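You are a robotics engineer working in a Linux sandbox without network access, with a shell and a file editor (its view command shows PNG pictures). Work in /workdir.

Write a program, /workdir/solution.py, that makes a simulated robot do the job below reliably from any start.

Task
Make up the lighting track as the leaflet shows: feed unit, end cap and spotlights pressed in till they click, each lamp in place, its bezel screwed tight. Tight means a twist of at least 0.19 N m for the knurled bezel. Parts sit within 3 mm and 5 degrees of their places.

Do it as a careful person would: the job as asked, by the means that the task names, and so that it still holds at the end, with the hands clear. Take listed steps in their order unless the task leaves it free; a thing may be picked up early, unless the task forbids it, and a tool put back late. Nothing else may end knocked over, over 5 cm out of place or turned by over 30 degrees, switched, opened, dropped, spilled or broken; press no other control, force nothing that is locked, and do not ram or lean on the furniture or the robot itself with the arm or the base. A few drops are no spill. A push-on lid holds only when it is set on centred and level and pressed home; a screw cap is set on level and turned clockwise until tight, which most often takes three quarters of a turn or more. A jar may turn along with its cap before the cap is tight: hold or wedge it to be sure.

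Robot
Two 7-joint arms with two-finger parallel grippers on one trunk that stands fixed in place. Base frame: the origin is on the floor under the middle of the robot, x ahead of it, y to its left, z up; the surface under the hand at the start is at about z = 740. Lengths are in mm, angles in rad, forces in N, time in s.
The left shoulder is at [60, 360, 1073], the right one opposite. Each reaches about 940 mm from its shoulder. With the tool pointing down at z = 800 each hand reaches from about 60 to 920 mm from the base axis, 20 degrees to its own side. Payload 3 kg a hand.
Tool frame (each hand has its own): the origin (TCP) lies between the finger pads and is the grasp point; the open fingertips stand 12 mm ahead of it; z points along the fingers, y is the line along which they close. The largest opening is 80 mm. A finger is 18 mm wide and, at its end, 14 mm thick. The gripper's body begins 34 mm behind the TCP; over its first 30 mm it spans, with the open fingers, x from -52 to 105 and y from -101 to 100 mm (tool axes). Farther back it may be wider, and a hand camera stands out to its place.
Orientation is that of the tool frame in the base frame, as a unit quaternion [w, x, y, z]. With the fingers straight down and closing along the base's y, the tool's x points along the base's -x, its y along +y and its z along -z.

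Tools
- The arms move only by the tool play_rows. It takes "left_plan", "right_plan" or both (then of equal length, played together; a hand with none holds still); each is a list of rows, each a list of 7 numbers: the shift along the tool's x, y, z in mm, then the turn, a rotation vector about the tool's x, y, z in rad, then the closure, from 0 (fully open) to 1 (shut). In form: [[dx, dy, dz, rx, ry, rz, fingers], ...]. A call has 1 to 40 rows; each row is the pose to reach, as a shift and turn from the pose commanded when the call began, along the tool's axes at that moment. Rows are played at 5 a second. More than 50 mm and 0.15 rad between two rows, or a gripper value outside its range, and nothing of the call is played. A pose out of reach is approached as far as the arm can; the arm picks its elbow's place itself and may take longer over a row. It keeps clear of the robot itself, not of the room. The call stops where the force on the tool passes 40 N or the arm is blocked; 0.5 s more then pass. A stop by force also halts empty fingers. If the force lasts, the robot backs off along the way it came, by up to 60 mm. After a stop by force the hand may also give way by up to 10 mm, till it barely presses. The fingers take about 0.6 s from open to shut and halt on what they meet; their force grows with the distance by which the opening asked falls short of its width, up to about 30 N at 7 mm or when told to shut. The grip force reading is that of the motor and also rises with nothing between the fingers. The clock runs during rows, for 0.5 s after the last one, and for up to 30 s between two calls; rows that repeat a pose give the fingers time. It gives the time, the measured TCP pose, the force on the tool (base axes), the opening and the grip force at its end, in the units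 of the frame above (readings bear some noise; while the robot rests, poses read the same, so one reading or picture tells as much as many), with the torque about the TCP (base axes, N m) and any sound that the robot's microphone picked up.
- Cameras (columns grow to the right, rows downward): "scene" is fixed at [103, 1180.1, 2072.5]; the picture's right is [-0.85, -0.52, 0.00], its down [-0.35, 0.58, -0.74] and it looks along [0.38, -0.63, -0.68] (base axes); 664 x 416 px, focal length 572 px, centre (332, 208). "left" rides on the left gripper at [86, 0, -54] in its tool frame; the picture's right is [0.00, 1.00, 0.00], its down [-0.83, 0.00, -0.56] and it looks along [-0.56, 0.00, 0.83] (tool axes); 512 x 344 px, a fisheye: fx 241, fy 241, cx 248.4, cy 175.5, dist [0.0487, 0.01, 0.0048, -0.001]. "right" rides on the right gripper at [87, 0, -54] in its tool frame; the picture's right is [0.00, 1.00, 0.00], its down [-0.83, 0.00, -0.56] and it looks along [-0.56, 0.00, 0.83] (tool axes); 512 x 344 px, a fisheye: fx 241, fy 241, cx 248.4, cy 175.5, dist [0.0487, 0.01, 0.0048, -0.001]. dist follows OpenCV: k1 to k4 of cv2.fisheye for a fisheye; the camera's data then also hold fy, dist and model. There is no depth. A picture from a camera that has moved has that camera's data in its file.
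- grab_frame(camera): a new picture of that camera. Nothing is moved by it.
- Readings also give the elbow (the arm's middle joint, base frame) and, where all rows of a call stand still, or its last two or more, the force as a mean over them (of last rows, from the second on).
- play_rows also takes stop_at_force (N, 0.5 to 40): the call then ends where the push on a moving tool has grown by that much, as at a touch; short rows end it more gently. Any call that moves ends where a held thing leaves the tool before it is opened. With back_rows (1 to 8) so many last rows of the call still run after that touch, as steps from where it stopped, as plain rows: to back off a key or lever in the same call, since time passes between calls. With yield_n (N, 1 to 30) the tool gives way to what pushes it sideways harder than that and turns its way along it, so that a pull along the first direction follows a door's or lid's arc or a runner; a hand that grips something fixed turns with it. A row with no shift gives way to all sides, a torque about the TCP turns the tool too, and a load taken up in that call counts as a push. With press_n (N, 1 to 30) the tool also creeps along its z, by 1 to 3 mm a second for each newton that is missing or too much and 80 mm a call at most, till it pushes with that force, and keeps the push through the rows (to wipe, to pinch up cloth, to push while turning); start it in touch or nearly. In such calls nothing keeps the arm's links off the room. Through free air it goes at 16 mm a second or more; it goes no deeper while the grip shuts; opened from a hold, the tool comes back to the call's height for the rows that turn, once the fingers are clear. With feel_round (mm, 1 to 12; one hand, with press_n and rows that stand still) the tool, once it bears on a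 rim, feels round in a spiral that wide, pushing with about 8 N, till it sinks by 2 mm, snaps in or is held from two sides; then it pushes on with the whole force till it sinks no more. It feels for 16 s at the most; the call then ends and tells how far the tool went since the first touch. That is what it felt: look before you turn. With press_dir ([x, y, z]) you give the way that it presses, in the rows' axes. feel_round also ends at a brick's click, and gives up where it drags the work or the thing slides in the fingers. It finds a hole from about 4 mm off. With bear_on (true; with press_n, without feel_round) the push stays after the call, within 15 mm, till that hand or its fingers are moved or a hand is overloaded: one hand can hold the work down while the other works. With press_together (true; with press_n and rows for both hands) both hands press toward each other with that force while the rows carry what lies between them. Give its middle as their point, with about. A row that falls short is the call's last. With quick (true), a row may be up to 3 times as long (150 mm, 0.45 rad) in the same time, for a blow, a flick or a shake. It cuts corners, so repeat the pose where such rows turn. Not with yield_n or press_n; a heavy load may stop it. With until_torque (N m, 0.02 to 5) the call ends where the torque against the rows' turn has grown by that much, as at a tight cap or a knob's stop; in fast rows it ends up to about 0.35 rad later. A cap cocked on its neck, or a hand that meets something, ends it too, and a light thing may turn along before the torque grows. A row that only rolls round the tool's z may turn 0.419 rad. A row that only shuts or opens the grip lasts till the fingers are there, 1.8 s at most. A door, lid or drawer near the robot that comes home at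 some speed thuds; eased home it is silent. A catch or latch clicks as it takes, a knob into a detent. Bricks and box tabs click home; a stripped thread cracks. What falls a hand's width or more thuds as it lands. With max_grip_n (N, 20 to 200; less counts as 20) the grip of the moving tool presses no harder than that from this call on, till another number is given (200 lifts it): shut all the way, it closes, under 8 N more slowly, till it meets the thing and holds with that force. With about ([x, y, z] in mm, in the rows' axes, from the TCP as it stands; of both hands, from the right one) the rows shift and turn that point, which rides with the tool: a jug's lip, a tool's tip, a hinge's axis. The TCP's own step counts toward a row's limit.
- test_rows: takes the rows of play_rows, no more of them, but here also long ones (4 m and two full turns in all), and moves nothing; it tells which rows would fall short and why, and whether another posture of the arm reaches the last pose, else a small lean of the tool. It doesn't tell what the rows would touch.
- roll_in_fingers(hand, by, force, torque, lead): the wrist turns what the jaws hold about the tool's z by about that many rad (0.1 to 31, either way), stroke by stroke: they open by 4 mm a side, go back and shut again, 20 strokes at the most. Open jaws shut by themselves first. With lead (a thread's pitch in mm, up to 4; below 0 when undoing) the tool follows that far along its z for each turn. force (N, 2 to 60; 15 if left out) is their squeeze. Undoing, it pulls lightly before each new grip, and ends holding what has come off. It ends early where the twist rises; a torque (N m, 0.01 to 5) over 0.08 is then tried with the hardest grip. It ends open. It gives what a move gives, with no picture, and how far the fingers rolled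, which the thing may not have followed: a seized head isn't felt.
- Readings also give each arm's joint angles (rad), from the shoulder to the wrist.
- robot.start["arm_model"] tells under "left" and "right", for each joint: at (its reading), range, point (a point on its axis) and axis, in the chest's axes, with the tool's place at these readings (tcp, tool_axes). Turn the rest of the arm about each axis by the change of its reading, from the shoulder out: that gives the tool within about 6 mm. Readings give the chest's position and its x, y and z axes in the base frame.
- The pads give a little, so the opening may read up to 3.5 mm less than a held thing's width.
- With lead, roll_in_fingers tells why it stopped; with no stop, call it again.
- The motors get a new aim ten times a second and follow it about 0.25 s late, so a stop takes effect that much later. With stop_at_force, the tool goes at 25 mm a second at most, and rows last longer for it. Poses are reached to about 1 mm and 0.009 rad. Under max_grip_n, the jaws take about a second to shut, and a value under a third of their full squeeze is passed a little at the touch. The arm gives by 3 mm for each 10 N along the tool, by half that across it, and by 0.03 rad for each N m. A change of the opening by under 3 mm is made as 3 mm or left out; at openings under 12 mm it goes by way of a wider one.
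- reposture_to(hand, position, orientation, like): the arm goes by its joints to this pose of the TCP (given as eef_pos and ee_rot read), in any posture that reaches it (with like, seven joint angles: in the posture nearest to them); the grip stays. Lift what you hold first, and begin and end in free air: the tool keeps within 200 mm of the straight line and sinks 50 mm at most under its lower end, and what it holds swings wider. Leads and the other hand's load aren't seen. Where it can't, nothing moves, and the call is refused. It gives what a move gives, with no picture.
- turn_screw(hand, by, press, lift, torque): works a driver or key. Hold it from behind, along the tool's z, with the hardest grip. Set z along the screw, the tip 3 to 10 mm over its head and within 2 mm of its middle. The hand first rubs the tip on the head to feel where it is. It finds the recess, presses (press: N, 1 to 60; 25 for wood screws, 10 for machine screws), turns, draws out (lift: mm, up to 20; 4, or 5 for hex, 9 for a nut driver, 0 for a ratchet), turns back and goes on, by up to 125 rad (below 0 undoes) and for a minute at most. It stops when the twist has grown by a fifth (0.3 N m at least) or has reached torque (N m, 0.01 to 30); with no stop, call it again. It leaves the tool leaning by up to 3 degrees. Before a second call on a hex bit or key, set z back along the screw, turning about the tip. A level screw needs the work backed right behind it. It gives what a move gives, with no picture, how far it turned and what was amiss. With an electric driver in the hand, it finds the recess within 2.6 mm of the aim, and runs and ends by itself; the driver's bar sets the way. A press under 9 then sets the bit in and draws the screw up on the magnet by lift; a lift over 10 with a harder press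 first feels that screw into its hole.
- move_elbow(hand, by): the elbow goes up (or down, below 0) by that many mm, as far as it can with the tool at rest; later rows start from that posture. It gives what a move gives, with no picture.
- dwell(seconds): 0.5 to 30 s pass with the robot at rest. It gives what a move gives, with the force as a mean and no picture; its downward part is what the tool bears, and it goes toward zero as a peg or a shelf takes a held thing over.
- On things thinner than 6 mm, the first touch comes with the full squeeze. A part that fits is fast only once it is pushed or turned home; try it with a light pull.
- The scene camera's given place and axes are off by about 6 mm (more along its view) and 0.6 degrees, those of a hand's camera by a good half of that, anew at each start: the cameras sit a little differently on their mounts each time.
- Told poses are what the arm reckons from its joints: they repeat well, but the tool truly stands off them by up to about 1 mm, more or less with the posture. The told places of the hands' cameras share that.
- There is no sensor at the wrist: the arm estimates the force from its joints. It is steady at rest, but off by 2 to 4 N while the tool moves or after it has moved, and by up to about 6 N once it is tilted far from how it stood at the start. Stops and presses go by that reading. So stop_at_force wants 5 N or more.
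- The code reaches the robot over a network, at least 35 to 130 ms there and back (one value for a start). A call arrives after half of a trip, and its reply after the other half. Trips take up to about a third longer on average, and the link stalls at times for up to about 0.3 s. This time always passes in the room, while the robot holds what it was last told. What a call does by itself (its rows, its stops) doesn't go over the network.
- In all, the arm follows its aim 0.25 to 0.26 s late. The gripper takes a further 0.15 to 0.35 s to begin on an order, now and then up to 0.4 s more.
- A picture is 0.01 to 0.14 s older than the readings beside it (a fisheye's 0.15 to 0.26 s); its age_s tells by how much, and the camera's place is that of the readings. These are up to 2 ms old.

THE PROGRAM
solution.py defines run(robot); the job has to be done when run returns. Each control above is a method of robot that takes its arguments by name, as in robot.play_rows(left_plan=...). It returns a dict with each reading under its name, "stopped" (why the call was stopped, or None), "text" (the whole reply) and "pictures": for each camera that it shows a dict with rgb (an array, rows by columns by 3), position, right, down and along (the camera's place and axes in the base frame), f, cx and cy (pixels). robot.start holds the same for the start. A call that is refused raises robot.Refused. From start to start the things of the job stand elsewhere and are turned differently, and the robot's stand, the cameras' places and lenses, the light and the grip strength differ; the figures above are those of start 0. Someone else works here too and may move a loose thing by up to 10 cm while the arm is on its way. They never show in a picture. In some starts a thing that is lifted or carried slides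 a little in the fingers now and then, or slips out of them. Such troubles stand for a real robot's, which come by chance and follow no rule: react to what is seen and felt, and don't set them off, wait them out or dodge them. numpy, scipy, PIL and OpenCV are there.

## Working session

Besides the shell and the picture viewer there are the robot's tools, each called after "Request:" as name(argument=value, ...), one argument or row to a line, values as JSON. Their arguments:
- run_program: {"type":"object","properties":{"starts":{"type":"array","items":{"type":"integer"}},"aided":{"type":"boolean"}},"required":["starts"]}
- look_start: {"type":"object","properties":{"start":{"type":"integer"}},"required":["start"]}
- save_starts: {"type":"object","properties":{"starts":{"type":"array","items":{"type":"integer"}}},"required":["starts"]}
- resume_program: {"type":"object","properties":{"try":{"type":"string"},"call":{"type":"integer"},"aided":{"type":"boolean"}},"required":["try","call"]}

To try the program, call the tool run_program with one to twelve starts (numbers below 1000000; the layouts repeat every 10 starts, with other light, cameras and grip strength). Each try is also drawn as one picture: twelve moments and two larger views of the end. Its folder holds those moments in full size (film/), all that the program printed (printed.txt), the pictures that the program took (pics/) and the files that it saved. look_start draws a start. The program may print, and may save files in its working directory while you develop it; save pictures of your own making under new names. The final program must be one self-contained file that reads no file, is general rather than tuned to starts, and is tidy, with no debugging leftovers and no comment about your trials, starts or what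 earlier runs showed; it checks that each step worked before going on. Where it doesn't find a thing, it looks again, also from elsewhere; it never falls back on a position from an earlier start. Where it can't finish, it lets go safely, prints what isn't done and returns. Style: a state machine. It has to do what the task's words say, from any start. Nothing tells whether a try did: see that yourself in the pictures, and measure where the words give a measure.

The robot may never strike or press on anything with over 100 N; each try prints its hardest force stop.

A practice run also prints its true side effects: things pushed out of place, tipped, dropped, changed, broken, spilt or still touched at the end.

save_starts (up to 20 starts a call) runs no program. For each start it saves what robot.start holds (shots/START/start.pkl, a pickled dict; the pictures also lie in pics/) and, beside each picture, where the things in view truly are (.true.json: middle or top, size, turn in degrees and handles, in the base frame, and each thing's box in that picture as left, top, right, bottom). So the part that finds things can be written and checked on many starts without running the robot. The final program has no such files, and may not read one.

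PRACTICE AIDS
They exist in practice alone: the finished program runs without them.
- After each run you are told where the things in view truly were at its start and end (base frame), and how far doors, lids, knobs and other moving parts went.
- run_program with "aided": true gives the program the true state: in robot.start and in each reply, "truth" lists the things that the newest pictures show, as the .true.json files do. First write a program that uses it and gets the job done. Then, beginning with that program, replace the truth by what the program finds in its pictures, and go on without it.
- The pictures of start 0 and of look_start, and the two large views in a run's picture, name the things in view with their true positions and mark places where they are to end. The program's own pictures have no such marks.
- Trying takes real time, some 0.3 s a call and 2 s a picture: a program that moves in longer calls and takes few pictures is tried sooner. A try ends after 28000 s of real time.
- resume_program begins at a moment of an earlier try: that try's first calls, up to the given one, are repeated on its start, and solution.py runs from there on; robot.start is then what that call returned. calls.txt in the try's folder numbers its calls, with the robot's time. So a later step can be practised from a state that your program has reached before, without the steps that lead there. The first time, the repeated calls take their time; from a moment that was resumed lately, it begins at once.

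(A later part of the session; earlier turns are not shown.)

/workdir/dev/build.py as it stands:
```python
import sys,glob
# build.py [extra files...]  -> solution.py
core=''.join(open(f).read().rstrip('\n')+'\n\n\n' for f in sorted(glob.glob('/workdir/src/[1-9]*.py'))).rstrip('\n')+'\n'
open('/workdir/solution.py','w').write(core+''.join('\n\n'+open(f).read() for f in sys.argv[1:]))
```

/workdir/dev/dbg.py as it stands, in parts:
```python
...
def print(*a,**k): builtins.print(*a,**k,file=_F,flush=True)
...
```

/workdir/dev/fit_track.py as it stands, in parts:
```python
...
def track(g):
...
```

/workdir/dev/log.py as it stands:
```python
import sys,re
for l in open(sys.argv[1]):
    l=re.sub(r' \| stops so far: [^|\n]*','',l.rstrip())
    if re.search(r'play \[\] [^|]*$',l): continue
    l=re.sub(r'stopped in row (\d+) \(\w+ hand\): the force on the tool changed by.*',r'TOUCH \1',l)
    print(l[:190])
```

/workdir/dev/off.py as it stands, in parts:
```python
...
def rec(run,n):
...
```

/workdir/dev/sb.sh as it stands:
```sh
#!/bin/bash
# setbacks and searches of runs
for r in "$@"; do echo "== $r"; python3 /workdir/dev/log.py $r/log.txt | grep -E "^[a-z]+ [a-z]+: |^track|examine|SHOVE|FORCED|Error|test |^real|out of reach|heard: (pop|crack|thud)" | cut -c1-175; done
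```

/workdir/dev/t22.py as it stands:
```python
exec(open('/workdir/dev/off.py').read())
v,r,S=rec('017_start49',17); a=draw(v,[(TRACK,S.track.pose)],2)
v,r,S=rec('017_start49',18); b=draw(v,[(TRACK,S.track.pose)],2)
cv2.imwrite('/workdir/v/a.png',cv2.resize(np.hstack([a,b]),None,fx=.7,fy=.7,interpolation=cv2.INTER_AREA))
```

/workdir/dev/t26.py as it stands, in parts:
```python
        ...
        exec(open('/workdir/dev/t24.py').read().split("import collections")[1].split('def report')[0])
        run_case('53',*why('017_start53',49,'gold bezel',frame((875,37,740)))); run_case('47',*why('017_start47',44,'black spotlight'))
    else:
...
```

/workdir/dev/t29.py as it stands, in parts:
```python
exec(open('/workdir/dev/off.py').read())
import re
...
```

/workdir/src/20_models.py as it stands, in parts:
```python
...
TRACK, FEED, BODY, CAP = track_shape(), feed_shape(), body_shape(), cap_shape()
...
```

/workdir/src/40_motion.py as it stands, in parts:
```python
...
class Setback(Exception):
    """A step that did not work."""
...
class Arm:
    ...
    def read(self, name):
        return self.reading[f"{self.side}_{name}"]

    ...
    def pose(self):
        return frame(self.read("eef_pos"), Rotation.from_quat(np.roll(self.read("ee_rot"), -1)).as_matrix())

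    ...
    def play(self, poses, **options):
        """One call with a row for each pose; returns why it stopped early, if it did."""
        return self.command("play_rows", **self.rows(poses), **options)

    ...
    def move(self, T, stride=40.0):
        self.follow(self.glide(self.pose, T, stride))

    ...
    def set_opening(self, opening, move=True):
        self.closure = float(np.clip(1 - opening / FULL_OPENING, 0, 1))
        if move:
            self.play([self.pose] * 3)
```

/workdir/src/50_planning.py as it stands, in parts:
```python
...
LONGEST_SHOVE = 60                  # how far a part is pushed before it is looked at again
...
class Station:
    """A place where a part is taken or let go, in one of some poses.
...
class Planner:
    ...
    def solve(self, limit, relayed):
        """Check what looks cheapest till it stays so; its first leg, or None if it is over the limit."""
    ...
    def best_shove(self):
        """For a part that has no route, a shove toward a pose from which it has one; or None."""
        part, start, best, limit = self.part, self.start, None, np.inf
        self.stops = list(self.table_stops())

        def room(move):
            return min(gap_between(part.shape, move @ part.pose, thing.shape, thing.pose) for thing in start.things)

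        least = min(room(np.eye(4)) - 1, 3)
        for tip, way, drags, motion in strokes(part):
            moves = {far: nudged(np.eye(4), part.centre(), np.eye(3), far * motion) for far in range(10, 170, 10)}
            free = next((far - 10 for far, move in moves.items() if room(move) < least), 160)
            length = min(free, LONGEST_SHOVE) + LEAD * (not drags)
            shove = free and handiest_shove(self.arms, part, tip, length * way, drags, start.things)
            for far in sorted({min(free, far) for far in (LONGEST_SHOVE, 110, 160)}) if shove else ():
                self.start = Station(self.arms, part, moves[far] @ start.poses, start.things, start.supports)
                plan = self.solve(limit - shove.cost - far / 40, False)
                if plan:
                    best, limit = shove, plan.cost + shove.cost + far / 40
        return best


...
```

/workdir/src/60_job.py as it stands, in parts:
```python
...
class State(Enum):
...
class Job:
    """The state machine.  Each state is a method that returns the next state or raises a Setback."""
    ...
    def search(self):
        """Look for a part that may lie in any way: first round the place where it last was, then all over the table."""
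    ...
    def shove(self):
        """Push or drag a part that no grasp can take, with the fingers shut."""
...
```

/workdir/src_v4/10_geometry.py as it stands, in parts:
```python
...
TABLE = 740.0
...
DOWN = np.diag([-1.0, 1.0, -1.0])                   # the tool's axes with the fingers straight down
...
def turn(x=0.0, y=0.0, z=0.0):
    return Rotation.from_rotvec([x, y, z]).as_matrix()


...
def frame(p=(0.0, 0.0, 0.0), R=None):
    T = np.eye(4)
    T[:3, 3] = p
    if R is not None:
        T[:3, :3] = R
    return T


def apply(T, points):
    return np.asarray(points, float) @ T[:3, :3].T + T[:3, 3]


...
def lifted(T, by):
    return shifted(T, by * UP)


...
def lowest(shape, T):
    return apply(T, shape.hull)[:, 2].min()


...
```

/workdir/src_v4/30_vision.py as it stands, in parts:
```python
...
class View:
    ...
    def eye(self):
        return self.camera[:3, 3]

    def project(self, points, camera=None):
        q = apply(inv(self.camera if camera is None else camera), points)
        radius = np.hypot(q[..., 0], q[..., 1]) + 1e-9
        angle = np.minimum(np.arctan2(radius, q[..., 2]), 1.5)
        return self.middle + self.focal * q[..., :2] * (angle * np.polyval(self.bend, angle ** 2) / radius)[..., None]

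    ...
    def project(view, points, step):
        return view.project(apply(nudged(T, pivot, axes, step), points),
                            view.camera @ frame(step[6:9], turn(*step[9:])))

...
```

Request:
run_program(
  starts=[60,61,62,63,65,66,67,68],
  aided=true,
)

```text
start 60: the program ran to its end; ended at 1033 s after 344 calls; force stops 0; side effects: none; picture: runs/020_start60/film.png
truly, at the start (base frame, mm): lamp module middle [658.0, -233.0, 756.0], turned -94.0 degrees; lamp module middle [677.0, -299.0, 756.0], turned -120.0 degrees; lamp module middle [612.0, -40.0, 756.0], turned -120.0 degrees; track feed unit middle [815.0, 389.0, 778.0], turned -90.0 degrees; track end cap middle [697.0, -73.0, 754.0], turned -115.0 degrees; spotlight body middle [901.0, 484.0, 806.0], turned -90.0 degrees; knurled bezel middle [786.0, -325.0, 754.0], turned -93.0 degrees; spotlight body middle [815.0, 485.0, 806.0], turned -90.0 degrees; knurled bezel middle [758.0, -174.0, 754.0], turned -96.0 degrees; spotlight body middle [901.0, 388.0, 806.0], turned -90.0 degrees; knurled bezel middle [877.0, 16.0, 754.0], turned -73.0 degrees; slotted block middle [858.0, 437.0, 751.0], turned -90.0 degrees
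truly, at the end (base frame, mm): lamp module middle [726.0, 214.0, 876.0], turned -58.0 degrees; lamp module middle [725.0, 125.0, 876.0], turned -46.0 degrees; lamp module middle [725.0, 35.0, 876.0], turned -119.0 degrees; track feed unit middle [725.0, 305.0, 792.0], turned -90.0 degrees; track end cap middle [725.0, -40.0, 774.0], turned -90.0 degrees; spotlight body middle [725.0, 215.0, 820.0], turned -90.0 degrees; knurled bezel middle [725.0, 215.0, 883.0], turned -39.0 degrees; spotlight body middle [725.0, 125.0, 820.0], turned -90.0 degrees; knurled bezel middle [725.0, 125.0, 883.0], turned -81.0 degrees; spotlight body middle [725.0, 35.0, 820.0], turned -90.0 degrees; knurled bezel middle [725.0, 35.0, 883.0], turned 110.0 degrees
/workdir/runs/020_start60 undone [] setbacks {'end cap': 1, 'orange lamp': 1}

start 61: the program ran to its end; ended at 871 s after 281 calls; force stops 0; side effects: none; picture: runs/020_start61/film.png
truly, at the start (base frame, mm): lamp module middle [594.0, -140.0, 756.0], turned -64.0 degrees; lamp module middle [701.0, -229.0, 756.0], turned -83.0 degrees; lamp module middle [675.0, -68.0, 756.0], turned -63.0 degrees; track feed unit middle [684.0, 442.0, 778.0], turned -70.0 degrees; track end cap middle [841.0, -5.0, 754.0], turned -113.0 degrees; spotlight body middle [731.0, 562.0, 806.0], turned -70.0 degrees; knurled bezel middle [728.0, -318.0, 754.0], turned -88.0 degrees; spotlight body middle [651.0, 532.0, 806.0], turned -70.0 degrees; knurled bezel middle [703.0, -146.0, 754.0], turned -74.0 degrees; spotlight body middle [765.0, 472.0, 806.0], turned -70.0 degrees; knurled bezel middle [808.0, -136.0, 754.0], turned -75.0 degrees
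truly, at the end (base frame, mm): lamp module middle [726.0, 215.0, 876.0], turned -35.0 degrees; lamp module middle [725.0, 124.0, 876.0], turned -68.0 degrees; lamp module middle [725.0, 34.0, 876.0], turned -86.0 degrees; track feed unit middle [725.0, 305.0, 792.0], turned -90.0 degrees; track end cap middle [725.0, -40.0, 774.0], turned -90.0 degrees; spotlight body middle [725.0, 215.0, 820.0], turned -90.0 degrees; knurled bezel middle [725.0, 215.0, 883.0], turned -35.0 degrees; spotlight body middle [725.0, 125.0, 820.0], turned -90.0 degrees; knurled bezel middle [725.0, 125.0, 883.0], turned -59.0 degrees; spotlight body middle [725.0, 35.0, 820.0], turned -90.0 degrees; knurled bezel middle [725.0, 35.0, 883.0], turned -59.0 degrees; slotted block middle [708.0, 502.0, 751.0], turned -70.0 degrees
/workdir/runs/020_start61 undone [] setbacks {'black spotlight': 1}

start 62: the program ran to its end; ended at 1218 s after 390 calls; force stops 0; side effects: none; picture: runs/020_start62/film.png
truly, at the start (base frame, mm): lamp module middle [599.0, -76.0, 756.0], turned -105.0 degrees; lamp module middle [661.0, -252.0, 756.0], turned -56.0 degrees; lamp module middle [700.0, -109.0, 756.0], turned -71.0 degrees; track feed unit middle [750.0, 460.0, 778.0], turned -120.0 degrees; track end cap middle [808.0, 42.0, 754.0], turned -103.0 degrees; spotlight body middle [872.0, 500.0, 806.0], turned -120.0 degrees; knurled bezel middle [818.0, -285.0, 754.0], turned -116.0 degrees; spotlight body middle [798.0, 543.0, 806.0], turned -120.0 degrees; knurled bezel middle [807.0, -197.0, 754.0], turned -107.0 degrees; spotlight body middle [824.0, 417.0, 806.0], turned -120.0 degrees; knurled bezel middle [801.0, -80.0, 754.0], turned -90.0 degrees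; slotted block middle [811.0, 480.0, 751.0], turned -120.0 degrees
truly, at the end (base frame, mm): lamp module middle [725.0, 214.0, 876.0], turned -83.0 degrees; lamp module middle [725.0, 124.0, 876.0], turned -18.0 degrees; lamp module middle [726.0, 35.0, 876.0], turned -63.0 degrees; track feed unit middle [725.0, 305.0, 792.0], turned -90.0 degrees; track end cap middle [725.0, -40.0, 774.0], turned -89.0 degrees; spotlight body middle [725.0, 215.0, 820.0], turned -91.0 degrees; knurled bezel middle [725.0, 215.0, 883.0], turned -88.0 degrees; spotlight body middle [725.0, 125.0, 820.0], turned -90.0 degrees; knurled bezel middle [725.0, 125.0, 883.0], turned -111.0 degrees; spotlight body middle [725.0, 35.0, 820.0], turned -90.0 degrees; knurled bezel middle [725.0, 35.0, 883.0], turned 176.0 degrees
/workdir/runs/020_start62 undone [] setbacks {'white spotlight': 1, 'black bezel': 1, 'white bezel': 1, 'gold bezel': 1}

start 63: the program ran to its end; ended at 985 s after 316 calls; force stops 0; side effects: none; picture: runs/020_start63/film.png
truly, at the start (base frame, mm): lamp module middle [647.0, -26.0, 756.0], turned -82.0 degrees; lamp module middle [667.0, -141.0, 756.0], turned -62.0 degrees; lamp module middle [725.0, -48.0, 756.0], turned -76.0 degrees; track feed unit middle [681.0, 528.0, 778.0], turned -53.0 degrees; track end cap middle [809.0, 130.0, 754.0], turned -83.0 degrees; spotlight body middle [692.0, 657.0, 806.0], turned -53.0 degrees; knurled bezel middle [808.0, -204.0, 754.0], turned -79.0 degrees; spotlight body middle [623.0, 605.0, 806.0], turned -53.0 degrees; knurled bezel middle [803.0, -100.0, 754.0], turned -59.0 degrees; spotlight body middle [750.0, 580.0, 806.0], turned -53.0 degrees; knurled bezel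 middle [817.0, -5.0, 754.0], turned -88.0 degrees
truly, at the end (base frame, mm): lamp module middle [725.0, 314.0, 876.0], turned -50.0 degrees; lamp module middle [725.0, 226.0, 876.0], turned -40.0 degrees; lamp module middle [725.0, 134.0, 876.0], turned -60.0 degrees; track feed unit middle [725.0, 405.0, 792.0], turned -90.0 degrees; track end cap middle [725.0, 60.0, 774.0], turned -89.0 degrees; spotlight body middle [725.0, 315.0, 820.0], turned -90.0 degrees; knurled bezel middle [725.0, 315.0, 883.0], turned -41.0 degrees; spotlight body middle [725.0, 225.0, 820.0], turned -90.0 degrees; knurled bezel middle [725.0, 225.0, 883.0], turned -51.0 degrees; spotlight body middle [725.0, 135.0, 820.0], turned -90.0 degrees; knurled bezel middle [725.0, 135.0, 883.0], turned -127.0 degrees; slotted block middle [687.0, 593.0, 751.0], turned -53.0 degrees
/workdir/runs/020_start63 undone [] setbacks {'black spotlight': 1, 'gold spotlight': 1}

start 65: the program ran to its end; ended at 1697 s after 506 calls; force stops 1, the hardest at 40 N; side effects: none; picture: runs/020_start65/film.png
truly, at the start (base frame, mm): lamp module middle [666.0, -199.0, 756.0], turned -71.0 degrees; lamp module middle [731.0, -236.0, 756.0], turned -101.0 degrees; lamp module middle [623.0, -106.0, 756.0], turned -127.0 degrees; track feed unit middle [616.0, 476.0, 778.0], turned -106.0 degrees; track end cap middle [814.0, 90.0, 754.0], turned -82.0 degrees; spotlight body middle [724.0, 545.0, 806.0], turned -106.0 degrees; knurled bezel middle [840.0, -265.0, 754.0], turned -87.0 degrees; spotlight body middle [642.0, 568.0, 806.0], turned -106.0 degrees; knurled bezel middle [804.0, -186.0, 754.0], turned -97.0 degrees; spotlight body middle [698.0, 452.0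, 806.0], turned -106.0 degrees; knurled bezel middle [815.0, -87.0, 754.0], turned -70.0 degrees
truly, at the end (base frame, mm): lamp module middle [725.0, 215.0, 876.0], turned -32.0 degrees; lamp module middle [724.0, 124.0, 876.0], turned -102.0 degrees; lamp module middle [725.0, 34.0, 876.0], turned 131.0 degrees; track feed unit middle [725.0, 305.0, 792.0], turned 90.0 degrees; track end cap middle [725.0, -39.0, 774.0], turned -89.0 degrees; spotlight body middle [725.0, 215.0, 820.0], turned -91.0 degrees; knurled bezel middle [725.0, 215.0, 883.0], turned -57.0 degrees; spotlight body middle [725.0, 125.0, 820.0], turned 90.0 degrees; knurled bezel middle [725.0, 125.0, 883.0], turned -42.0 degrees; spotlight body middle [725.0, 35.0, 820.0], turned -90.0 degrees; knurled bezel middle [725.0, 35.0, 883.0], turned -63.0 degrees; slotted block middle [670.0, 510.0, 751.0], turned -106.0 degrees
/workdir/runs/020_start65 undone [] setbacks {'feed unit': 1, 'white spotlight': 1, 'orange lamp': 1, 'pink lamp': 2, 'green lamp': 1}

start 66: the program ran to its end; ended at 925 s after 299 calls; force stops 0; side effects: none; picture: runs/020_start66/film.png
truly, at the start (base frame, mm): lamp module middle [645.0, 10.0, 756.0], turned -118.0 degrees; lamp module middle [666.0, -77.0, 756.0], turned -74.0 degrees; lamp module middle [586.0, 95.0, 756.0], turned -86.0 degrees; track feed unit middle [567.0, 597.0, 778.0], turned -123.0 degrees; track end cap middle [676.0, 127.0, 754.0], turned -68.0 degrees; spotlight body middle [692.0, 630.0, 806.0], turned -123.0 degrees; knurled bezel middle [802.0, -107.0, 754.0], turned -107.0 degrees; spotlight body middle [620.0, 677.0, 806.0], turned -123.0 degrees; knurled bezel middle [743.0, -12.0,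 754.0], turned -58.0 degrees; spotlight body middle [639.0, 550.0, 806.0], turned -123.0 degrees; knurled bezel middle [904.0, 196.0, 754.0], turned -115.0 degrees; slotted block middle [630.0, 614.0, 751.0], turned -123.0 degrees
truly, at the end (base frame, mm): lamp module middle [726.0, 415.0, 876.0], turned -80.0 degrees; lamp module middle [724.0, 324.0, 876.0], turned -37.0 degrees; lamp module middle [725.0, 234.0, 876.0], turned -63.0 degrees; track feed unit middle [725.0, 505.0, 792.0], turned -90.0 degrees; track end cap middle [725.0, 160.0, 774.0], turned -90.0 degrees; spotlight body middle [725.0, 415.0, 820.0], turned -90.0 degrees; knurled bezel middle [725.0, 415.0, 883.0], turned -33.0 degrees; spotlight body middle [725.0, 325.0, 820.0], turned -89.0 degrees; knurled bezel middle [725.0, 325.0, 883.0], turned 2.0 degrees; spotlight body middle [725.0, 235.0, 820.0], turned -90.0 degrees; knurled bezel middle [725.0, 235.0, 883.0], turned -166.0 degrees; slotted block middle [630.0, 614.0, 751.0], turned -123.0 degrees
/workdir/runs/020_start66 undone [] setbacks {'white spotlight': 1, 'gold bezel': 1}

start 67: the program ran to its end; ended at 1513 s after 474 calls; force stops 0; side effects: none; picture: runs/020_start67/film.png
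truly, at the start (base frame, mm): lamp module middle [607.0, -138.0, 756.0], turned -53.0 degrees; lamp module middle [601.0, -281.0, 756.0], turned -68.0 degrees; lamp module middle [681.0, -122.0, 756.0], turned -66.0 degrees; track feed unit middle [822.0, 433.0, 778.0], turned -105.0 degrees; track end cap middle [823.0, 5.0, 754.0], turned -103.0 degrees; spotlight body middle [930.0, 503.0, 806.0], turned -105.0 degrees; knurled bezel middle [799.0, -312.0, 754.0], turned -71.0 degrees; spotlight body middle [847.0, 526.0, 806.0], turned -105.0 degrees; knurled bezel middle [757.0, -213.0, 754.0], turned -71.0 degrees; spotlight body middle [905.0, 410.0, 806.0], turned -105.0 degrees; knurled bezel middle [767.0, -91.0, 754.0], turned -78.0 degrees
truly, at the end (base frame, mm): lamp module middle [725.0, 215.0, 876.0], turned -23.0 degrees; lamp module middle [725.0, 124.0, 876.0], turned 145.0 degrees; lamp module middle [725.0, 35.0, 876.0], turned -59.0 degrees; track feed unit middle [725.0, 305.0, 792.0], turned -90.0 degrees; track end cap middle [725.0, -40.0, 774.0], turned -90.0 degrees; spotlight body middle [725.0, 215.0, 820.0], turned -90.0 degrees; knurled bezel middle [725.0, 215.0, 883.0], turned -19.0 degrees; spotlight body middle [725.0, 125.0, 820.0], turned -90.0 degrees; knurled bezel middle [725.0, 125.0, 883.0], turned -54.0 degrees; spotlight body middle [725.0, 35.0, 820.0], turned -90.0 degrees; knurled bezel middle [725.0, 35.0, 883.0], turned -26.0 degrees
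/workdir/runs/020_start67 undone [] setbacks {'end cap': 1, 'black spotlight': 2, 'gold spotlight': 1, 'pink lamp': 1, 'green lamp': 1}

start 68: the program ran to its end; ended at 974 s after 310 calls; force stops 0; side effects: none; picture: runs/020_start68/film.png
truly, at the start (base frame, mm): lamp module middle [685.0, -201.0, 756.0], turned -66.0 degrees; lamp module middle [658.0, -278.0, 756.0], turned -70.0 degrees; lamp module middle [610.0, -134.0, 756.0], turned -73.0 degrees; track feed unit middle [727.0, 411.0, 778.0], turned -111.0 degrees; track end cap middle [830.0, 89.0, 754.0], turned -115.0 degrees; spotlight body middle [842.0, 470.0, 806.0], turned -111.0 degrees; knurled bezel middle [911.0, -151.0, 754.0], turned -127.0 degrees; spotlight body middle [761.0, 501.0, 806.0], turned -111.0 degrees; knurled bezel middle [798.0, -221.0, 754.0], turned -85.0 degrees; spotlight body middle [807.0, 380.0, 806.0], turned -111.0 degrees; knurled bezel middle [794.0, -100.0, 754.0], turned -64.0 degrees; slotted block middle [784.0, 441.0, 751.0], turned -111.0 degrees
truly, at the end (base frame, mm): lamp module middle [725.0, 215.0, 876.0], turned -29.0 degrees; lamp module middle [726.0, 124.0, 876.0], turned -33.0 degrees; lamp module middle [725.0, 35.0, 876.0], turned -65.0 degrees; track feed unit middle [725.0, 305.0, 792.0], turned -90.0 degrees; track end cap middle [725.0, -40.0, 774.0], turned -90.0 degrees; spotlight body middle [725.0, 215.0, 820.0], turned -90.0 degrees; knurled bezel middle [725.0, 215.0, 883.0], turned 97.0 degrees; spotlight body middle [725.0, 125.0, 820.0], turned -90.0 degrees; knurled bezel middle [725.0, 125.0, 883.0], turned -60.0 degrees; spotlight body middle [725.0, 35.0, 820.0], turned -90.0 degrees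; knurled bezel middle [725.0, 35.0, 883.0], turned -42.0 degrees
/workdir/runs/020_start68 undone [] setbacks {'black bezel': 1}
```

```bash
cd /workdir; dev/sb.sh runs/020_* | sed 's/near\[[^]]*\]//; s/ cpu[0-9]*//' | grep -v "forced drop" | cut -c1-135; grep -h -B3 -A3 "passed its limit" runs/020_start65/log.txt | cut -c1-200
```

```text
== runs/020_start60
FORCED DROP end cap [725.7 -40.  826.3]
    examine end cap v22-25  q0.74 [722.3 -40.3 780. ] err[-0.7  0.7 -2. ] yaw0.3 tilt22.3/23
FORCED DROP orange lamp [ 601.5 -120.3  868.6]
    #219 l play [] z867.8 F[0.6, 0.7, 1.6] Mz-0.14 w80.0 g0.1 | heard: thud
    examine orange lamp v53-56  q0.91 [ 600.7 -119.4  755.4] err[-0.3  0.6 -0.6] tilt0.1/0
real 1474 179 pictures 73
== runs/020_start61
FORCED DROP black spotlight [725.5 213.8 941.7]
    examine black spotlight v31-34  q0.68 [725.4 214.3 821.6] err[ 0.4 -0.7  0.6] yaw-0.1 tilt0.9/0
real 1240 132 pictures 61
== runs/020_start62
FORCED DROP white spotlight [795.3 543.  987.5]
    #92 l play [] z987.6 F[-0.7, -0.7, -1.2] Mz0.13 w80.0 g0.1 | heard: thud
    examine white spotlight v27-30  q0.82 [797.1 543.  804.9] err[-0.9  0.  -1.1] yaw-0.5 tilt0.1/0
FORCED DROP gold bezel [683.8  44.6 928.6]
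    #216 l play [] z928.6 F[-0.6, -0.5, -1.1] Mz0.08 w80.0 g0.0 | heard: thud
    examine gold bezel v53-56  q0.81 [661.4  49.7 753. ] err[-0.6 -0.3 -1. ] tilt178.3/180
    examine gold bezel v60-63  q0.88 [553.1  18.1 766.9] err[-0.9  0.1 -1.1] tilt90.8/90
white bezel: it isn't where it was
    examine white bezel v73-76  q0.84 [ 542.3 -170.1  755.1] err[ 0.3 -1.1  1.1] tilt0.4/0
FORCED DROP black bezel [ 619.7 -159.   802.7]
    examine black bezel v82-85  q0.80 [ 642.2 -168.9  755.1] err[ 0.2 -0.9  1.1] tilt0.6/0
real 1852 260 pictures 89
== runs/020_start63
FORCED DROP gold spotlight [ 725.8  155.8 1002.2]
    #106 l play [] z1002.2 F[-2.0, -0.6, -0.5] Mz0.02 w79.9 g0.1 | heard: thud
    examine gold spotlight v30-33  q0.20 [717.4 160.5 804.5] err[ -7.6 -64.5 -15.5] yaw48.4 tilt164.3/0
    examine gold spotlight v34-37  q0.84 [565.8  38.9 769.1] err[ 0.8 -0.1 -1.9] yaw11.4 tilt95.8/96
FORCED DROP black spotlight [695.4 632.1 943.4]
    examine black spotlight v43-46  q0.71 [696.  632.5 822. ] err[ 1.   0.5 -0. ] yaw-0.2 tilt0.4/0
real 1426 191 pictures 72
== runs/020_start65
FORCED DROP feed unit [714.9 303.9 953.1]
    #46 l play [] z954.2 F[2.4, 0.6, -0.1] Mz-0.02 w79.7 g0.0 | heard: thud
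    examine feed unit v19-22  q0.44 [724.9 313.  771. ] err[-132.1  228.     7. ] yaw-24.5 tilt5.9/51
    examine feed unit v23-26  q0.42 [724.8 314.7 773.6] err[-132.2  229.7    9.6] yaw-24.7 tilt176.6/51
    examine feed unit v27-30  q0.24 [852.1 529.6 932.4] err[ -4.9 444.6 168.4] yaw-6.6 tilt93.0/51
    examine feed unit v31-34  q0.77 [856.2  83.2 764.7] err[-0.8 -1.8  0.7] yaw-1.0 tilt49.0/51
    examine end cap v36-39  q0.78 [779.1  47.4 755.9] err[-0.9 -1.6 -0.1] yaw0.5 tilt49.8/49
SHOVE end cap #117 left at[779.1  47.4 755.9] axis[-0.1  0.8  0.6] from[775.5  47.4 793.7] by[52. 30.  0.] dragTrue c0.40 tilt0.30
    examine end cap v44-47  q0.79 [781.7  49.4 755.3] err[-0.3 -1.6 -0.7] yaw0.9 tilt49.9/49
SHOVE end cap #133 left at[781.7  49.4 755.3] axis[-0.   0.8  0.6] from[778.4  50.8 793.2] by[52. 30.  0.] dragTrue c0.40 tilt0.30
    examine end cap v49-52  q0.87 [785.3  56.5 757.8] err[-0.7 -1.5 -0.2] yaw-0.5 tilt91.2/90
    #201 l play [] z1003.6 F[0.2, -0.8, -0.8] Mz0.12 w51.4 g32.9 | left hand out of reach, approached as far as the arm can: row 29 (ro
FORCED DROP white spotlight [ 701.3  246.3 1001.4]
    #219 l play [] z1001.4 F[-1.6, 2.0, -0.1] Mz0.07 w80.0 g0.1 | heard: thud
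    examine white spotlight v66-69  q0.26 [715.3 290.2 807.6] err[ -9.7  75.2 -12.4] yaw-3.2 tilt127.6/0
    examine white spotlight v70-72  q0.84 [528.3 356.5 764.7] err[ 0.3 -1.5 -1.3] yaw0.3 tilt89.4/90
FORCED DROP green lamp [720.9  28.9 932.4]
    examine green lamp v78-81  q0.70 [726.9  36.7 887.7] err[-0.1 -0.3 -0.3] tilt24.9/25
FORCED DROP orange lamp [ 659.4 -190.   821.5]
    examine orange lamp v87-90  q0.92 [ 659.  -190.5  756.8] err[0.  0.5 0.8] tilt1.2/0
FORCED DROP pink lamp [ 599.3 -119.4  941.8]
    #367 l play [] z941.8 F[0.4, -1.1, 0.2] Mz-0.06 w79.8 g0.1 | heard: thud
    examine pink lamp v100-103  q0.93 [ 596.6 -122.2  756.8] err[ 0.6 -0.2  0.8] tilt1.0/0
pink lamp: it isn't where it was
    examine pink lamp v106-109  q0.93 [639.7 -79.1 756.7] err[ 0.7 -0.1  0.7] tilt0.7/0
real 2406 480 pictures 126
== runs/020_start66
FORCED DROP gold bezel [559.8 255.9 835.1]
    examine gold bezel v24-27  q0.88 [568.6 254.9 755. ] err[-1.4  0.9  1. ] tilt0.4/0
FORCED DROP white spotlight [ 716.   349.2 1003.7]
    #128 l play [] z1003.8 F[1.2, 1.6, -0.2] Mz-0.02 w79.8 g0.2 | heard: thud
    examine white spotlight v36-39  q0.80 [811.3 341.9 766.6] err[-0.7 -0.1  0.6] yaw-0.2 tilt90.0/90
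    examine white spotlight v43-45  q0.81 [499.1 417.9 767. ] err[-0.9 -0.1  1. ] yaw-0.1 tilt91.4/90
real 1313 160 pictures 69
== runs/020_start67
FORCED DROP end cap [737.  -28.  828.3]
    examine end cap v22-25  q0.85 [856.2  74.1 755.6] err[-0.8  0.1  0.6] yaw-32.1 tilt91.4/90
    examine end cap v28-31  q0.89 [580.5   1.  755.8] err[-0.5 -1.   0.8] yaw-100.6 tilt89.9/90
FORCED DROP gold spotlight [ 782.8  156.3 1003.1]
    #165 l play [] z1003.0 F[-2.3, -0.1, 2.5] Mz0.08 w79.9 g0.1 | heard: thud
    examine gold spotlight v43-46  q0.86 [781.9 156.1 800.1] err[-0.1 -0.9  0.1] yaw-1.0 tilt0.6/0
black spotlight: it isn't where it was
    examine black spotlight v52-55  q0.81 [930.4 502.7 807.1] err[ 0.4 -0.3  1.1] yaw-0.7 tilt0.5/0
FORCED DROP black spotlight [928.1 500.9 936.7]
    examine black spotlight v58-61  q0.80 [931.1 505.  806.5] err[ 0.1 -1.   0.5] yaw-0.7 tilt0.5/0
FORCED DROP green lamp [ 681.6 -117.6  897. ]
    #252 r play [] z897.2 F[0.7, 0.1, -0.3] Mz-0.03 w79.9 g0.0 | heard: thud
    examine green lamp v67-70  q0.93 [ 682.  -115.6  756.3] err[-0.  -0.6  0.3] tilt0.8/0
FORCED DROP pink lamp [705.5  78.7 941. ]
    #317 l play [] z940.9 F[0.1, -0.2, 0.7] Mz-0.08 w80.1 g0.1 | heard: thud, thud
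    examine pink lamp v81-84  q0.82 [627.3  -9.7 758.9] err[-0.7 -0.7 -0.1] tilt89.8/90
    examine pink lamp v88-91  q0.88 [580.8 181.1 758.9] err[-0.2  0.1 -0.1] tilt90.7/90
real 2269 417 pictures 110
== runs/020_start68
FORCED DROP black bezel [562.2  24.3 933.6]
    #276 l play [] z933.6 F[-1.8, 1.8, 0.0] Mz0.03 w80.1 g0.1 | heard: thud
    examine black bezel v59-62  q0.79 [570.3  43.4 754.2] err[ 0.3 -0.6  0.2] tilt0.3/0
real 1419 140 pictures 66
SHOVE end cap #117 left at[779.1  47.4 755.9] axis[-0.1  0.8  0.6] from[775.5  47.4 793.7] by[52. 30.  0.] dragTrue c0.40 tilt0.30
    #119 l play [8.0] z792.8 F[-0.8, 1.1, 0.4] Mz0.1 w0.0 g22.1 | stopped in row 28 (left hand): the force on the tool changed by as much as was asked; the commanded pose now lies on the row's line, a
    #120 l play [8.0] z792.5 F[-0.1, 0.0, 0.7] Mz0.01 w0.0 g22.6 | stopped in row 4 (left hand): the force on the tool changed by as much as was asked; the commanded pose now lies on the row's line, a
    #121 l play [10.0] z794.0 F[0.1, 1.6, 1.1] Mz-0.07 w0.0 g3.5 | stopped in row 5 (left hand): the force on the tool passed its limit at 40 N (the readings are from after the stop); the commanded po
  search #122
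    examine end cap v44-47 near[780.  56. 765.] q0.79 [781.7  49.4 755.3] err[-0.3 -1.6 -0.7] yaw0.9 tilt49.9/49 cpu40
SHOVE end cap #133 left at[781.7  49.4 755.3] axis[-0.   0.8  0.6] from[778.4  50.8 793.2] by[52. 30.  0.] dragTrue c0.40 tilt0.30
```

```bash
cd /workdir; for s in 60 61 62 63 65 66 67 68; do echo -n "$s: "; grep "fit calibrate" runs/020_start$s/log.txt | python3 -c "
import sys,re
L=[l for l in sys.stdin]
for i in range(0,len(L),3):
    q=[float(re.search(r' q([\d.]+)',l)[1]) for l in L[i:i+3]]; l=L[i+q.index(max(q))]
    print(max(q),re.search(r'at\[.*? mount|at\[.*?yaw\S+',l)[0],end=' | ')
print()"; done; grep -c "30.0, 2\]" runs/020_*/log.txt | tr '\n' ' '
```

```text
60: 0.95 at[724.9 150.2 738.5] yaw-0.07 mount | 0.93 at[725.5 150.4 740.1] yaw0.03 mount | 
61: 0.95 at[725.4 149.  739.1] yaw-0.07 mount | 0.95 at[725.1 149.  739.9] yaw-0.03 mount | 
62: 0.96 at[725.5 148.6 740.7] yaw-0.07 mount | 0.94 at[724.  149.9 739. ] yaw-0.07 mount | 
63: 0.94 at[724.1 250.6 742.3] yaw0.00 mount | 0.94 at[725.1 250.5 739.6] yaw-0.09 mount | 
65: 0.94 at[724.4 149.8 740.7] yaw0.16 mount | 0.94 at[724.6 148.6 740.2] yaw-0.17 mount | 
66: 0.95 at[724.3 348.9 741. ] yaw0.01 mount | 0.92 at[724.  350.2 740.7] yaw-0.13 mount | 
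67: 0.93 at[724.8 149.1 740.2] yaw-0.11 mount | 0.94 at[724.6 149.6 740.1] yaw-0.12 mount | 
68: 0.94 at[725.2 150.1 742.6] yaw0.08 mount | 0.94 at[725.6 150.  739.9] yaw-0.12 mount | 
runs/020_start60/log.txt:0 runs/020_start61/log.txt:0 runs/020_start62/log.txt:0 runs/020_start63/log.txt:0 runs/020_start65/log.txt:0 runs/020_start66/log.txt:0 runs/020_start67/log.txt:0 runs/020_start68/log.txt:0 
```

```bash
cd /workdir; python3 - <<'E'
def sub(f,a,b):
    s=open(f).read(); assert s.count(a)==1,(f,a,s.count(a)); open(f,'w').write(s.replace(a,b))
P='src/50_planning.py'
sub(P,'''            for far in sorted({min(free, far) for far in (LONGEST_SHOVE, 110, 160)}) if shove else ():
                self.start = Station(self.arms, part, moves[far] @ start.poses, start.things, start.supports)
                plan = self.solve(limit - shove.cost - far / 40, False)
                if plan:
                    best, limit = shove, plan.cost + shove.cost + far / 40
''','''            for far in sorted({min(free, far) for far in (LONGEST_SHOVE, 110, 160)}) if shove else ():
                self.start = Station(self.arms, part, moves[far] @ start.poses, start.things, start.supports)
                cost = shove.cost + far / 40 + 10 * (drags and askew)
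                plan = self.solve(limit - cost, False)
                if plan:
                    best, limit = shove, plan.cost + cost
''')
sub(P,'''        least = min(room(np.eye(4)) - 1, 3)
''','''        least, askew = min(room(np.eye(4)) - 1, 3), np.abs(part.pose[2, :3]).max() < 0.98
''')
E
export OMP_NUM_THREADS=1 OPENBLAS_NUM_THREADS=1; cat > dev/t31.py <<'E'
exec(open('/workdir/dev/off.py').read())
ims=[]
for run in ['017_start50','017_start51','017_start52','017_start53','017_start44','017_start45','017_start56','017_start47','017_start58','017_start49']:
    v,r,S=rec(run,4); L=rec(run,18)[2].leaflet.pose
    X,Z=np.meshgrid(np.linspace(-210,210,400),np.linspace(270,0,257)); px=v.project(apply(L,np.stack([X,0*X,Z],-1))).astype(np.float32)
    im=cv2.remap(r['rgb'],px,None,cv2.INTER_CUBIC).astype(float); im*=200/np.percentile(im,70,axis=(0,1)); im=np.clip(im,0,255).astype(np.uint8)[...,::-1].copy(); cv2.putText(im,run[-1],(370,25),0,.8,(0,0,255),2); ims.append(im)
ims+= [ims[0]*0]*2
cv2.imwrite('/workdir/v/a.png',np.vstack([np.hstack(ims[i:i+4]) for i in (0,4,8)]))
E
timeout 200 python3 dev/t31.py
```

```text
(no output)
```

View /workdir/v/a.png

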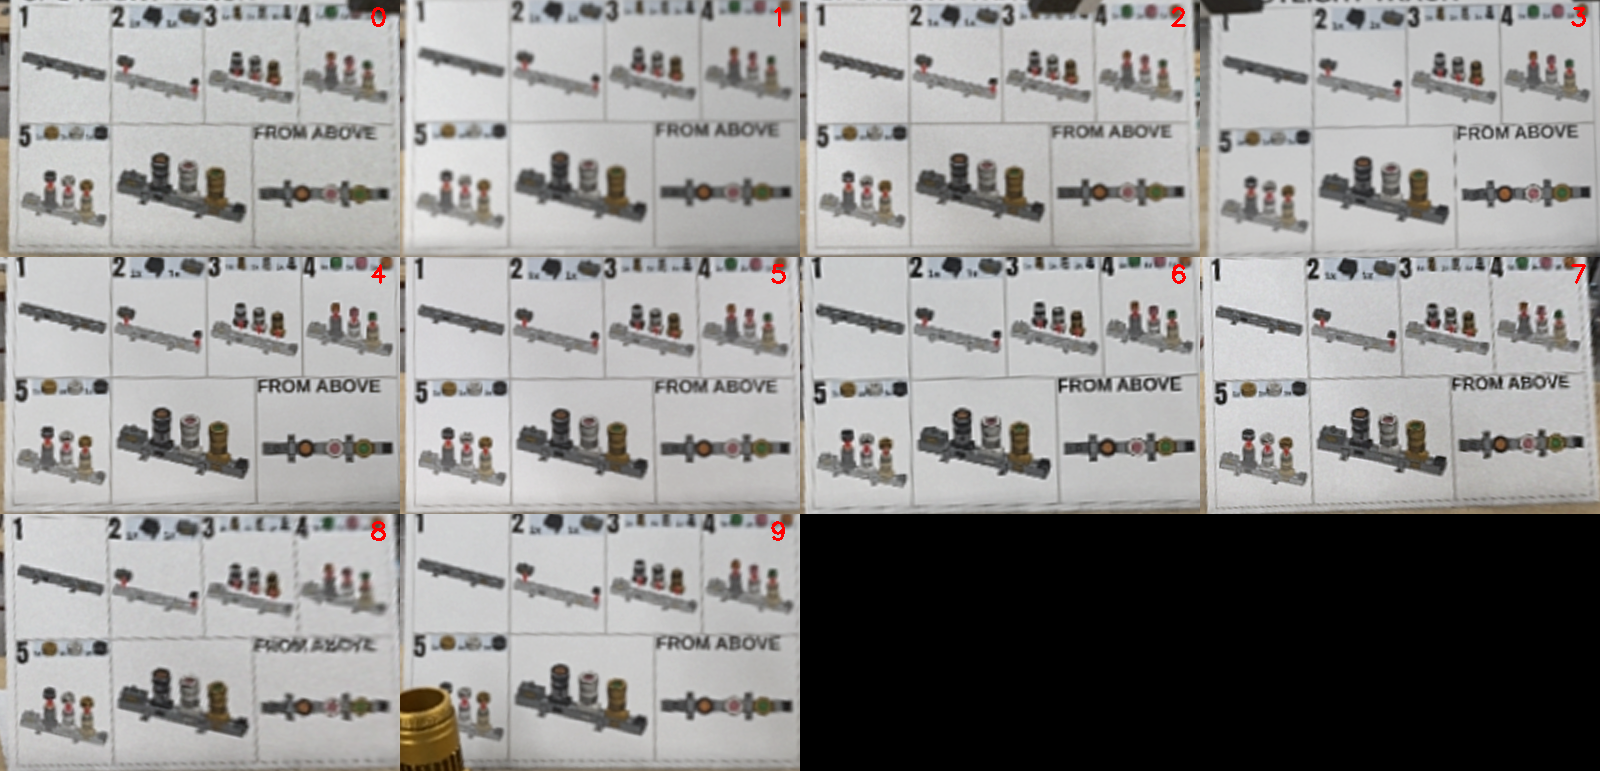

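```bash
cd /workdir; cat > dev/drop2.py <<'E'
_rng=np.random.default_rng(_START if _START>=0 else None); _dropped=set()
_carry=Job.carry
def _carry2(j):
    plan=j.plan; arm=plan.arm
    if _dropped or j.part.shape is not BODY or sum(p.done for p in j.scene.parts)<4 or arm.side!='left': return _carry(j)
    _dropped.add(j.part.name); y=j.scene.track.pose[1,3]
    arm.move(lifted(arm.pose,1020-arm.pose[2,3]))
    T=frame((812,y+_rng.uniform(-10,40),0),turn(x=-.65)@DOWN); R=(T@j.hold); T=lifted(T,TABLE+25-lowest(BODY,R))
    arm.move(lifted(T,1020-T[2,3])); arm.move(T,20.)
    print('FORCED DROP',j.part.name,arm.pose[:3,3]); arm.set_opening(80); arm.play([arm.pose]*4); arm.move(lifted(arm.pose,150))
    raise Setback('forced drop')
Job.carry=_carry2
_choose=Job.choose
def _choose2(j):
    if sum(p.done for p in j.scene.parts)>=5: return State.FINISH
    return _choose(j)
Job.choose=_choose2
E
python3 dev/build.py dev/dbg.py dev/drop2.py
```

```text
(no output)
```

Request:
run_program(
  starts=[70,74,77,79],
  aided=true,
)

```text
start 70: the program ran to its end; ended at 511 s after 181 calls; force stops 0; side effects: none; picture: runs/021_start70/film.png
truly, at the start (base frame, mm): lamp module middle [658.0, -233.0, 756.0], turned -94.0 degrees; lamp module middle [677.0, -299.0, 756.0], turned -120.0 degrees; lamp module middle [612.0, -40.0, 756.0], turned -120.0 degrees; track feed unit middle [815.0, 389.0, 778.0], turned -90.0 degrees; track end cap middle [697.0, -73.0, 754.0], turned -115.0 degrees; spotlight body middle [901.0, 484.0, 806.0], turned -90.0 degrees; knurled bezel middle [786.0, -325.0, 754.0], turned -93.0 degrees; spotlight body middle [815.0, 485.0, 806.0], turned -90.0 degrees; knurled bezel middle [758.0, -174.0, 754.0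], turned -96.0 degrees; spotlight body middle [901.0, 388.0, 806.0], turned -90.0 degrees; knurled bezel middle [877.0, 16.0, 754.0], turned -73.0 degrees
truly, at the end (base frame, mm): lamp module middle [658.0, -233.0, 756.0], turned -94.0 degrees; lamp module middle [677.0, -299.0, 756.0], turned -120.0 degrees; lamp module middle [612.0, -40.0, 756.0], turned -120.0 degrees; track feed unit middle [725.0, 305.0, 792.0], turned -90.0 degrees; track end cap middle [725.0, -40.0, 774.0], turned -90.0 degrees; spotlight body middle [725.0, 215.0, 820.0], turned -89.0 degrees; knurled bezel middle [786.0, -325.0, 754.0], turned -93.0 degrees; spotlight body middle [725.0, 125.0, 820.0], turned -90.0 degrees; knurled bezel middle [758.0, -174.0, 754.0], turned -96.0 degrees; spotlight body middle [725.0, 35.0, 820.0], turned -90.0 degrees; knurled bezel middle [522.0, 79.0, 754.0], turned 100.0 degrees
/workdir/runs/021_start70 undone ['orange lamp', 'pink lamp', 'green lamp', 'black bezel', 'white bezel', 'gold bezel'] setbacks {'black spotlight': 1}

start 74: the program ran to its end; ended at 514 s after 185 calls; force stops 0; side effects: none; picture: runs/021_start74/film.png
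truly, at the start (base frame, mm): lamp module middle [615.0, -78.0, 756.0], turned -121.0 degrees; lamp module middle [651.0, -289.0, 756.0], turned -58.0 degrees; lamp module middle [713.0, -145.0, 756.0], turned -112.0 degrees; track feed unit middle [742.0, 447.0, 778.0], turned -119.0 degrees; track end cap middle [671.0, -2.0, 754.0], turned -87.0 degrees; spotlight body middle [864.0, 488.0, 806.0], turned -119.0 degrees; knurled bezel middle [773.0, -267.0, 754.0], turned -91.0 degrees; spotlight body middle [789.0, 531.0, 806.0], turned -119.0 degrees; knurled bezel middle [805.0, -181.0, 754.0], turned -94.0 degrees; spotlight body middle [817.0, 405.0, 806.0], turned -119.0 degrees; knurled bezel middle [809.0, -102.0, 754.0], turned -103.0 degrees
truly, at the end (base frame, mm): lamp module middle [615.0, -78.0, 756.0], turned -121.0 degrees; lamp module middle [651.0, -289.0, 756.0], turned -58.0 degrees; lamp module middle [713.0, -145.0, 756.0], turned -112.0 degrees; track feed unit middle [725.0, 305.0, 792.0], turned -90.0 degrees; track end cap middle [725.0, -40.0, 774.0], turned -89.0 degrees; spotlight body middle [725.0, 215.0, 820.0], turned 90.0 degrees; knurled bezel middle [773.0, -267.0, 754.0], turned -91.0 degrees; spotlight body middle [725.0, 125.0, 820.0], turned -90.0 degrees; knurled bezel middle [805.0, -181.0, 754.0], turned -94.0 degrees; spotlight body middle [725.0, 35.0, 820.0], turned -91.0 degrees; knurled bezel middle [541.0, 60.0, 754.0], turned -103.0 degrees
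/workdir/runs/021_start74 undone ['orange lamp', 'pink lamp', 'green lamp', 'black bezel', 'white bezel', 'gold bezel'] setbacks {'black spotlight': 1}

start 77: the program ran to its end; ended at 497 s after 182 calls; force stops 0; side effects: none; picture: runs/021_start77/film.png
truly, at the start (base frame, mm): lamp module middle [607.0, -138.0, 756.0], turned -53.0 degrees; lamp module middle [601.0, -281.0, 756.0], turned -68.0 degrees; lamp module middle [681.0, -122.0, 756.0], turned -66.0 degrees; track feed unit middle [822.0, 433.0, 778.0], turned -105.0 degrees; track end cap middle [823.0, 5.0, 754.0], turned -103.0 degrees; spotlight body middle [931.0, 503.0, 806.0], turned -105.0 degrees; knurled bezel middle [799.0, -312.0, 754.0], turned -71.0 degrees; spotlight body middle [848.0, 526.0, 806.0], turned -105.0 degrees; knurled bezel middle [757.0, -213.0, 754.0], turned -71.0 degrees; spotlight body middle [905.0, 410.0, 806.0], turned -105.0 degrees; knurled bezel middle [767.0, -92.0, 754.0], turned -78.0 degrees
truly, at the end (base frame, mm): lamp module middle [607.0, -138.0, 756.0], turned -53.0 degrees; lamp module middle [601.0, -281.0, 756.0], turned -68.0 degrees; lamp module middle [681.0, -122.0, 756.0], turned -66.0 degrees; track feed unit middle [725.0, 305.0, 792.0], turned -90.0 degrees; track end cap middle [725.0, -40.0, 774.0], turned -90.0 degrees; spotlight body middle [725.0, 215.0, 820.0], turned -90.0 degrees; knurled bezel middle [799.0, -312.0, 754.0], turned -71.0 degrees; spotlight body middle [725.0, 125.0, 820.0], turned -90.0 degrees; knurled bezel middle [757.0, -213.0, 754.0], turned -71.0 degrees; spotlight body middle [725.0, 35.0, 820.0], turned -90.0 degrees; knurled bezel middle [560.0, 19.0, 754.0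], turned -27.0 degrees
/workdir/runs/021_start77 undone ['orange lamp', 'pink lamp', 'green lamp', 'black bezel', 'white bezel', 'gold bezel'] setbacks {'black spotlight': 1}

start 79: the program ran to its end; ended at 498 s after 179 calls; force stops 0; side effects: none; picture: runs/021_start79/film.png
truly, at the start (base frame, mm): lamp module middle [694.0, -201.0, 756.0], turned -115.0 degrees; lamp module middle [614.0, -170.0, 756.0], turned -80.0 degrees; lamp module middle [586.0, -102.0, 756.0], turned -76.0 degrees; track feed unit middle [819.0, 336.0, 778.0], turned -59.0 degrees; track end cap middle [819.0, 120.0, 754.0], turned -109.0 degrees; spotlight body middle [844.0, 463.0, 806.0], turned -59.0 degrees; knurled bezel middle [881.0, -234.0, 754.0], turned -115.0 degrees; spotlight body middle [770.0, 419.0, 806.0], turned -59.0 degrees; knurled bezel middle [767.0, -237.0, 754.0], turned -88.0 degrees; spotlight body middle [893.0, 380.0, 806.0], turned -59.0 degrees; knurled bezel middle [776.0, -128.0, 754.0], turned -90.0 degrees; slotted block middle [831.0, 400.0, 751.0], turned -59.0 degrees
truly, at the end (base frame, mm): lamp module middle [694.0, -201.0, 756.0], turned -115.0 degrees; lamp module middle [614.0, -170.0, 756.0], turned -80.0 degrees; lamp module middle [586.0, -102.0, 756.0], turned -76.0 degrees; track feed unit middle [725.0, 305.0, 792.0], turned -90.0 degrees; track end cap middle [725.0, -40.0, 774.0], turned -91.0 degrees; spotlight body middle [725.0, 215.0, 820.0], turned -90.0 degrees; knurled bezel middle [881.0, -234.0, 754.0], turned -115.0 degrees; spotlight body middle [725.0, 125.0, 820.0], turned -90.0 degrees; knurled bezel middle [767.0, -237.0, 754.0], turned -88.0 degrees; spotlight body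 middle [725.0, 35.0, 820.0], turned 89.0 degrees; knurled bezel middle [541.0, 61.0, 754.0], turned -37.0 degrees
/workdir/runs/021_start79 undone ['orange lamp', 'pink lamp', 'green lamp', 'black bezel', 'white bezel', 'gold bezel'] setbacks {'gold spotlight': 2}
```

```bash
cd /workdir; for r in runs/021_*; do echo == $r; awk '/FORCED/{f=1} f' $r/log.txt | grep -E "^(APPROACH|SHOVE|[a-z]+ [a-z]+: )|examine|play \[14" | sed 's/near\[[^]]*\]//; s/ cpu[0-9]*//; s/ | stopped.*/ STOP/' | cut -c1-160; done
```

```text
== runs/021_start70
black spotlight: forced drop
    examine black spotlight v34-37  q0.88 [849.9 154.5 764. ] err[-1.1  0.5 -2. ] yaw-0.9 tilt91.5/90
APPROACH black spotlight #144 t371.4 left [476. 280.] at[813.8 129.4 765.1] c5.81 z85 w52.0 tilt0.33/0.20 roll0.9/0.2 up-0.03/-0.00
    examine black spotlight v41-43  q0.85 [520.9 277.5 764.4] err[-0.1 -0.5 -1.6] yaw-0.0 tilt89.8/90
APPROACH black spotlight #165 t449.0 left seat at[476.9 277.5 764.3] c2.95 z81 w52.0 tilt0.79/0.79 roll0.1/-0.0 up0.00/1.00
== runs/021_start74
black spotlight: forced drop
    examine black spotlight v33-36  q0.83 [818.8 224.9 769.8] err[-0.2  0.9 -1.2] yaw7.9 tilt97.2/96
APPROACH black spotlight #143 t344.6 left [563.6 260.8] at[836.5 185.  775.3] c6.90 z69 w52.0 tilt0.04/0.03 roll-1.0/0.2 up-0.13/-0.13
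    examine black spotlight v40-42  q0.82 [521.  261.8 769. ] err[-1.   0.8 -2. ] yaw1.9 tilt96.2/96
APPROACH black spotlight #164 t423.1 left seat at[564.7 262.9 773.8] c3.74 z85 w52.0 tilt0.58/1.10 roll0.3/1.8 up-0.11/1.00
    #179 l play [14.0] z866.0 F[-2.0, -0.1, 3.8] Mz-0.13 w51.8 g28.9 STOP
== runs/021_start77
black spotlight: forced drop
    examine black spotlight v33-36  q0.84 [855.9 150.3 765.1] err[ 1.9 -0.7 -0.9] yaw-0.8 tilt91.6/90
APPROACH black spotlight #140 t342.4 left [478.1 233.3] at[815.5 132.9 766.3] c6.45 z77 w52.0 tilt0.32/0.25 roll0.7/-0.0 up-0.03/-0.00
APPROACH black spotlight #142 t375.4 left [478.1 233.3] at[816.4 134.1 766.3] c6.33 z69 w52.0 tilt0.40/0.27 roll0.7/0.0 up-0.03/-0.00
    examine black spotlight v41-44  q0.84 [520.9 224.5 765.6] err[ 1.9 -0.5 -0.4] yaw0.2 tilt89.9/90
APPROACH black spotlight #165 t433.3 left seat at[478.7 237.3 765.5] c2.96 z81 w52.0 tilt0.71/0.87 roll-0.1/-0.0 up0.00/1.00
== runs/021_start79
gold spotlight: forced drop
    examine gold spotlight v33-36  q0.83 [862.4 206.1 764.4] err[ 0.4  0.1 -1.6] yaw-0.3 tilt91.2/90
APPROACH gold spotlight #139 t339.7 left [481.9 282.1] at[829.5 176.9 765.3] c5.86 z69 w52.0 tilt0.25/0.20 roll0.9/-0.3 up-0.02/-0.00
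gold spotlight: it has slipped out of the fingers
    examine gold spotlight v39-42  q0.86 [631.1 149.9 769.2] err[-1.9  0.9 -1.8] yaw-5.6 tilt95.4/96
APPROACH gold spotlight #158 t412.7 right seat at[671.4 132.6 773.3] c3.49 z81 w52.0 tilt0.72/0.94 roll2.0/1.0 up-0.09/1.00
```

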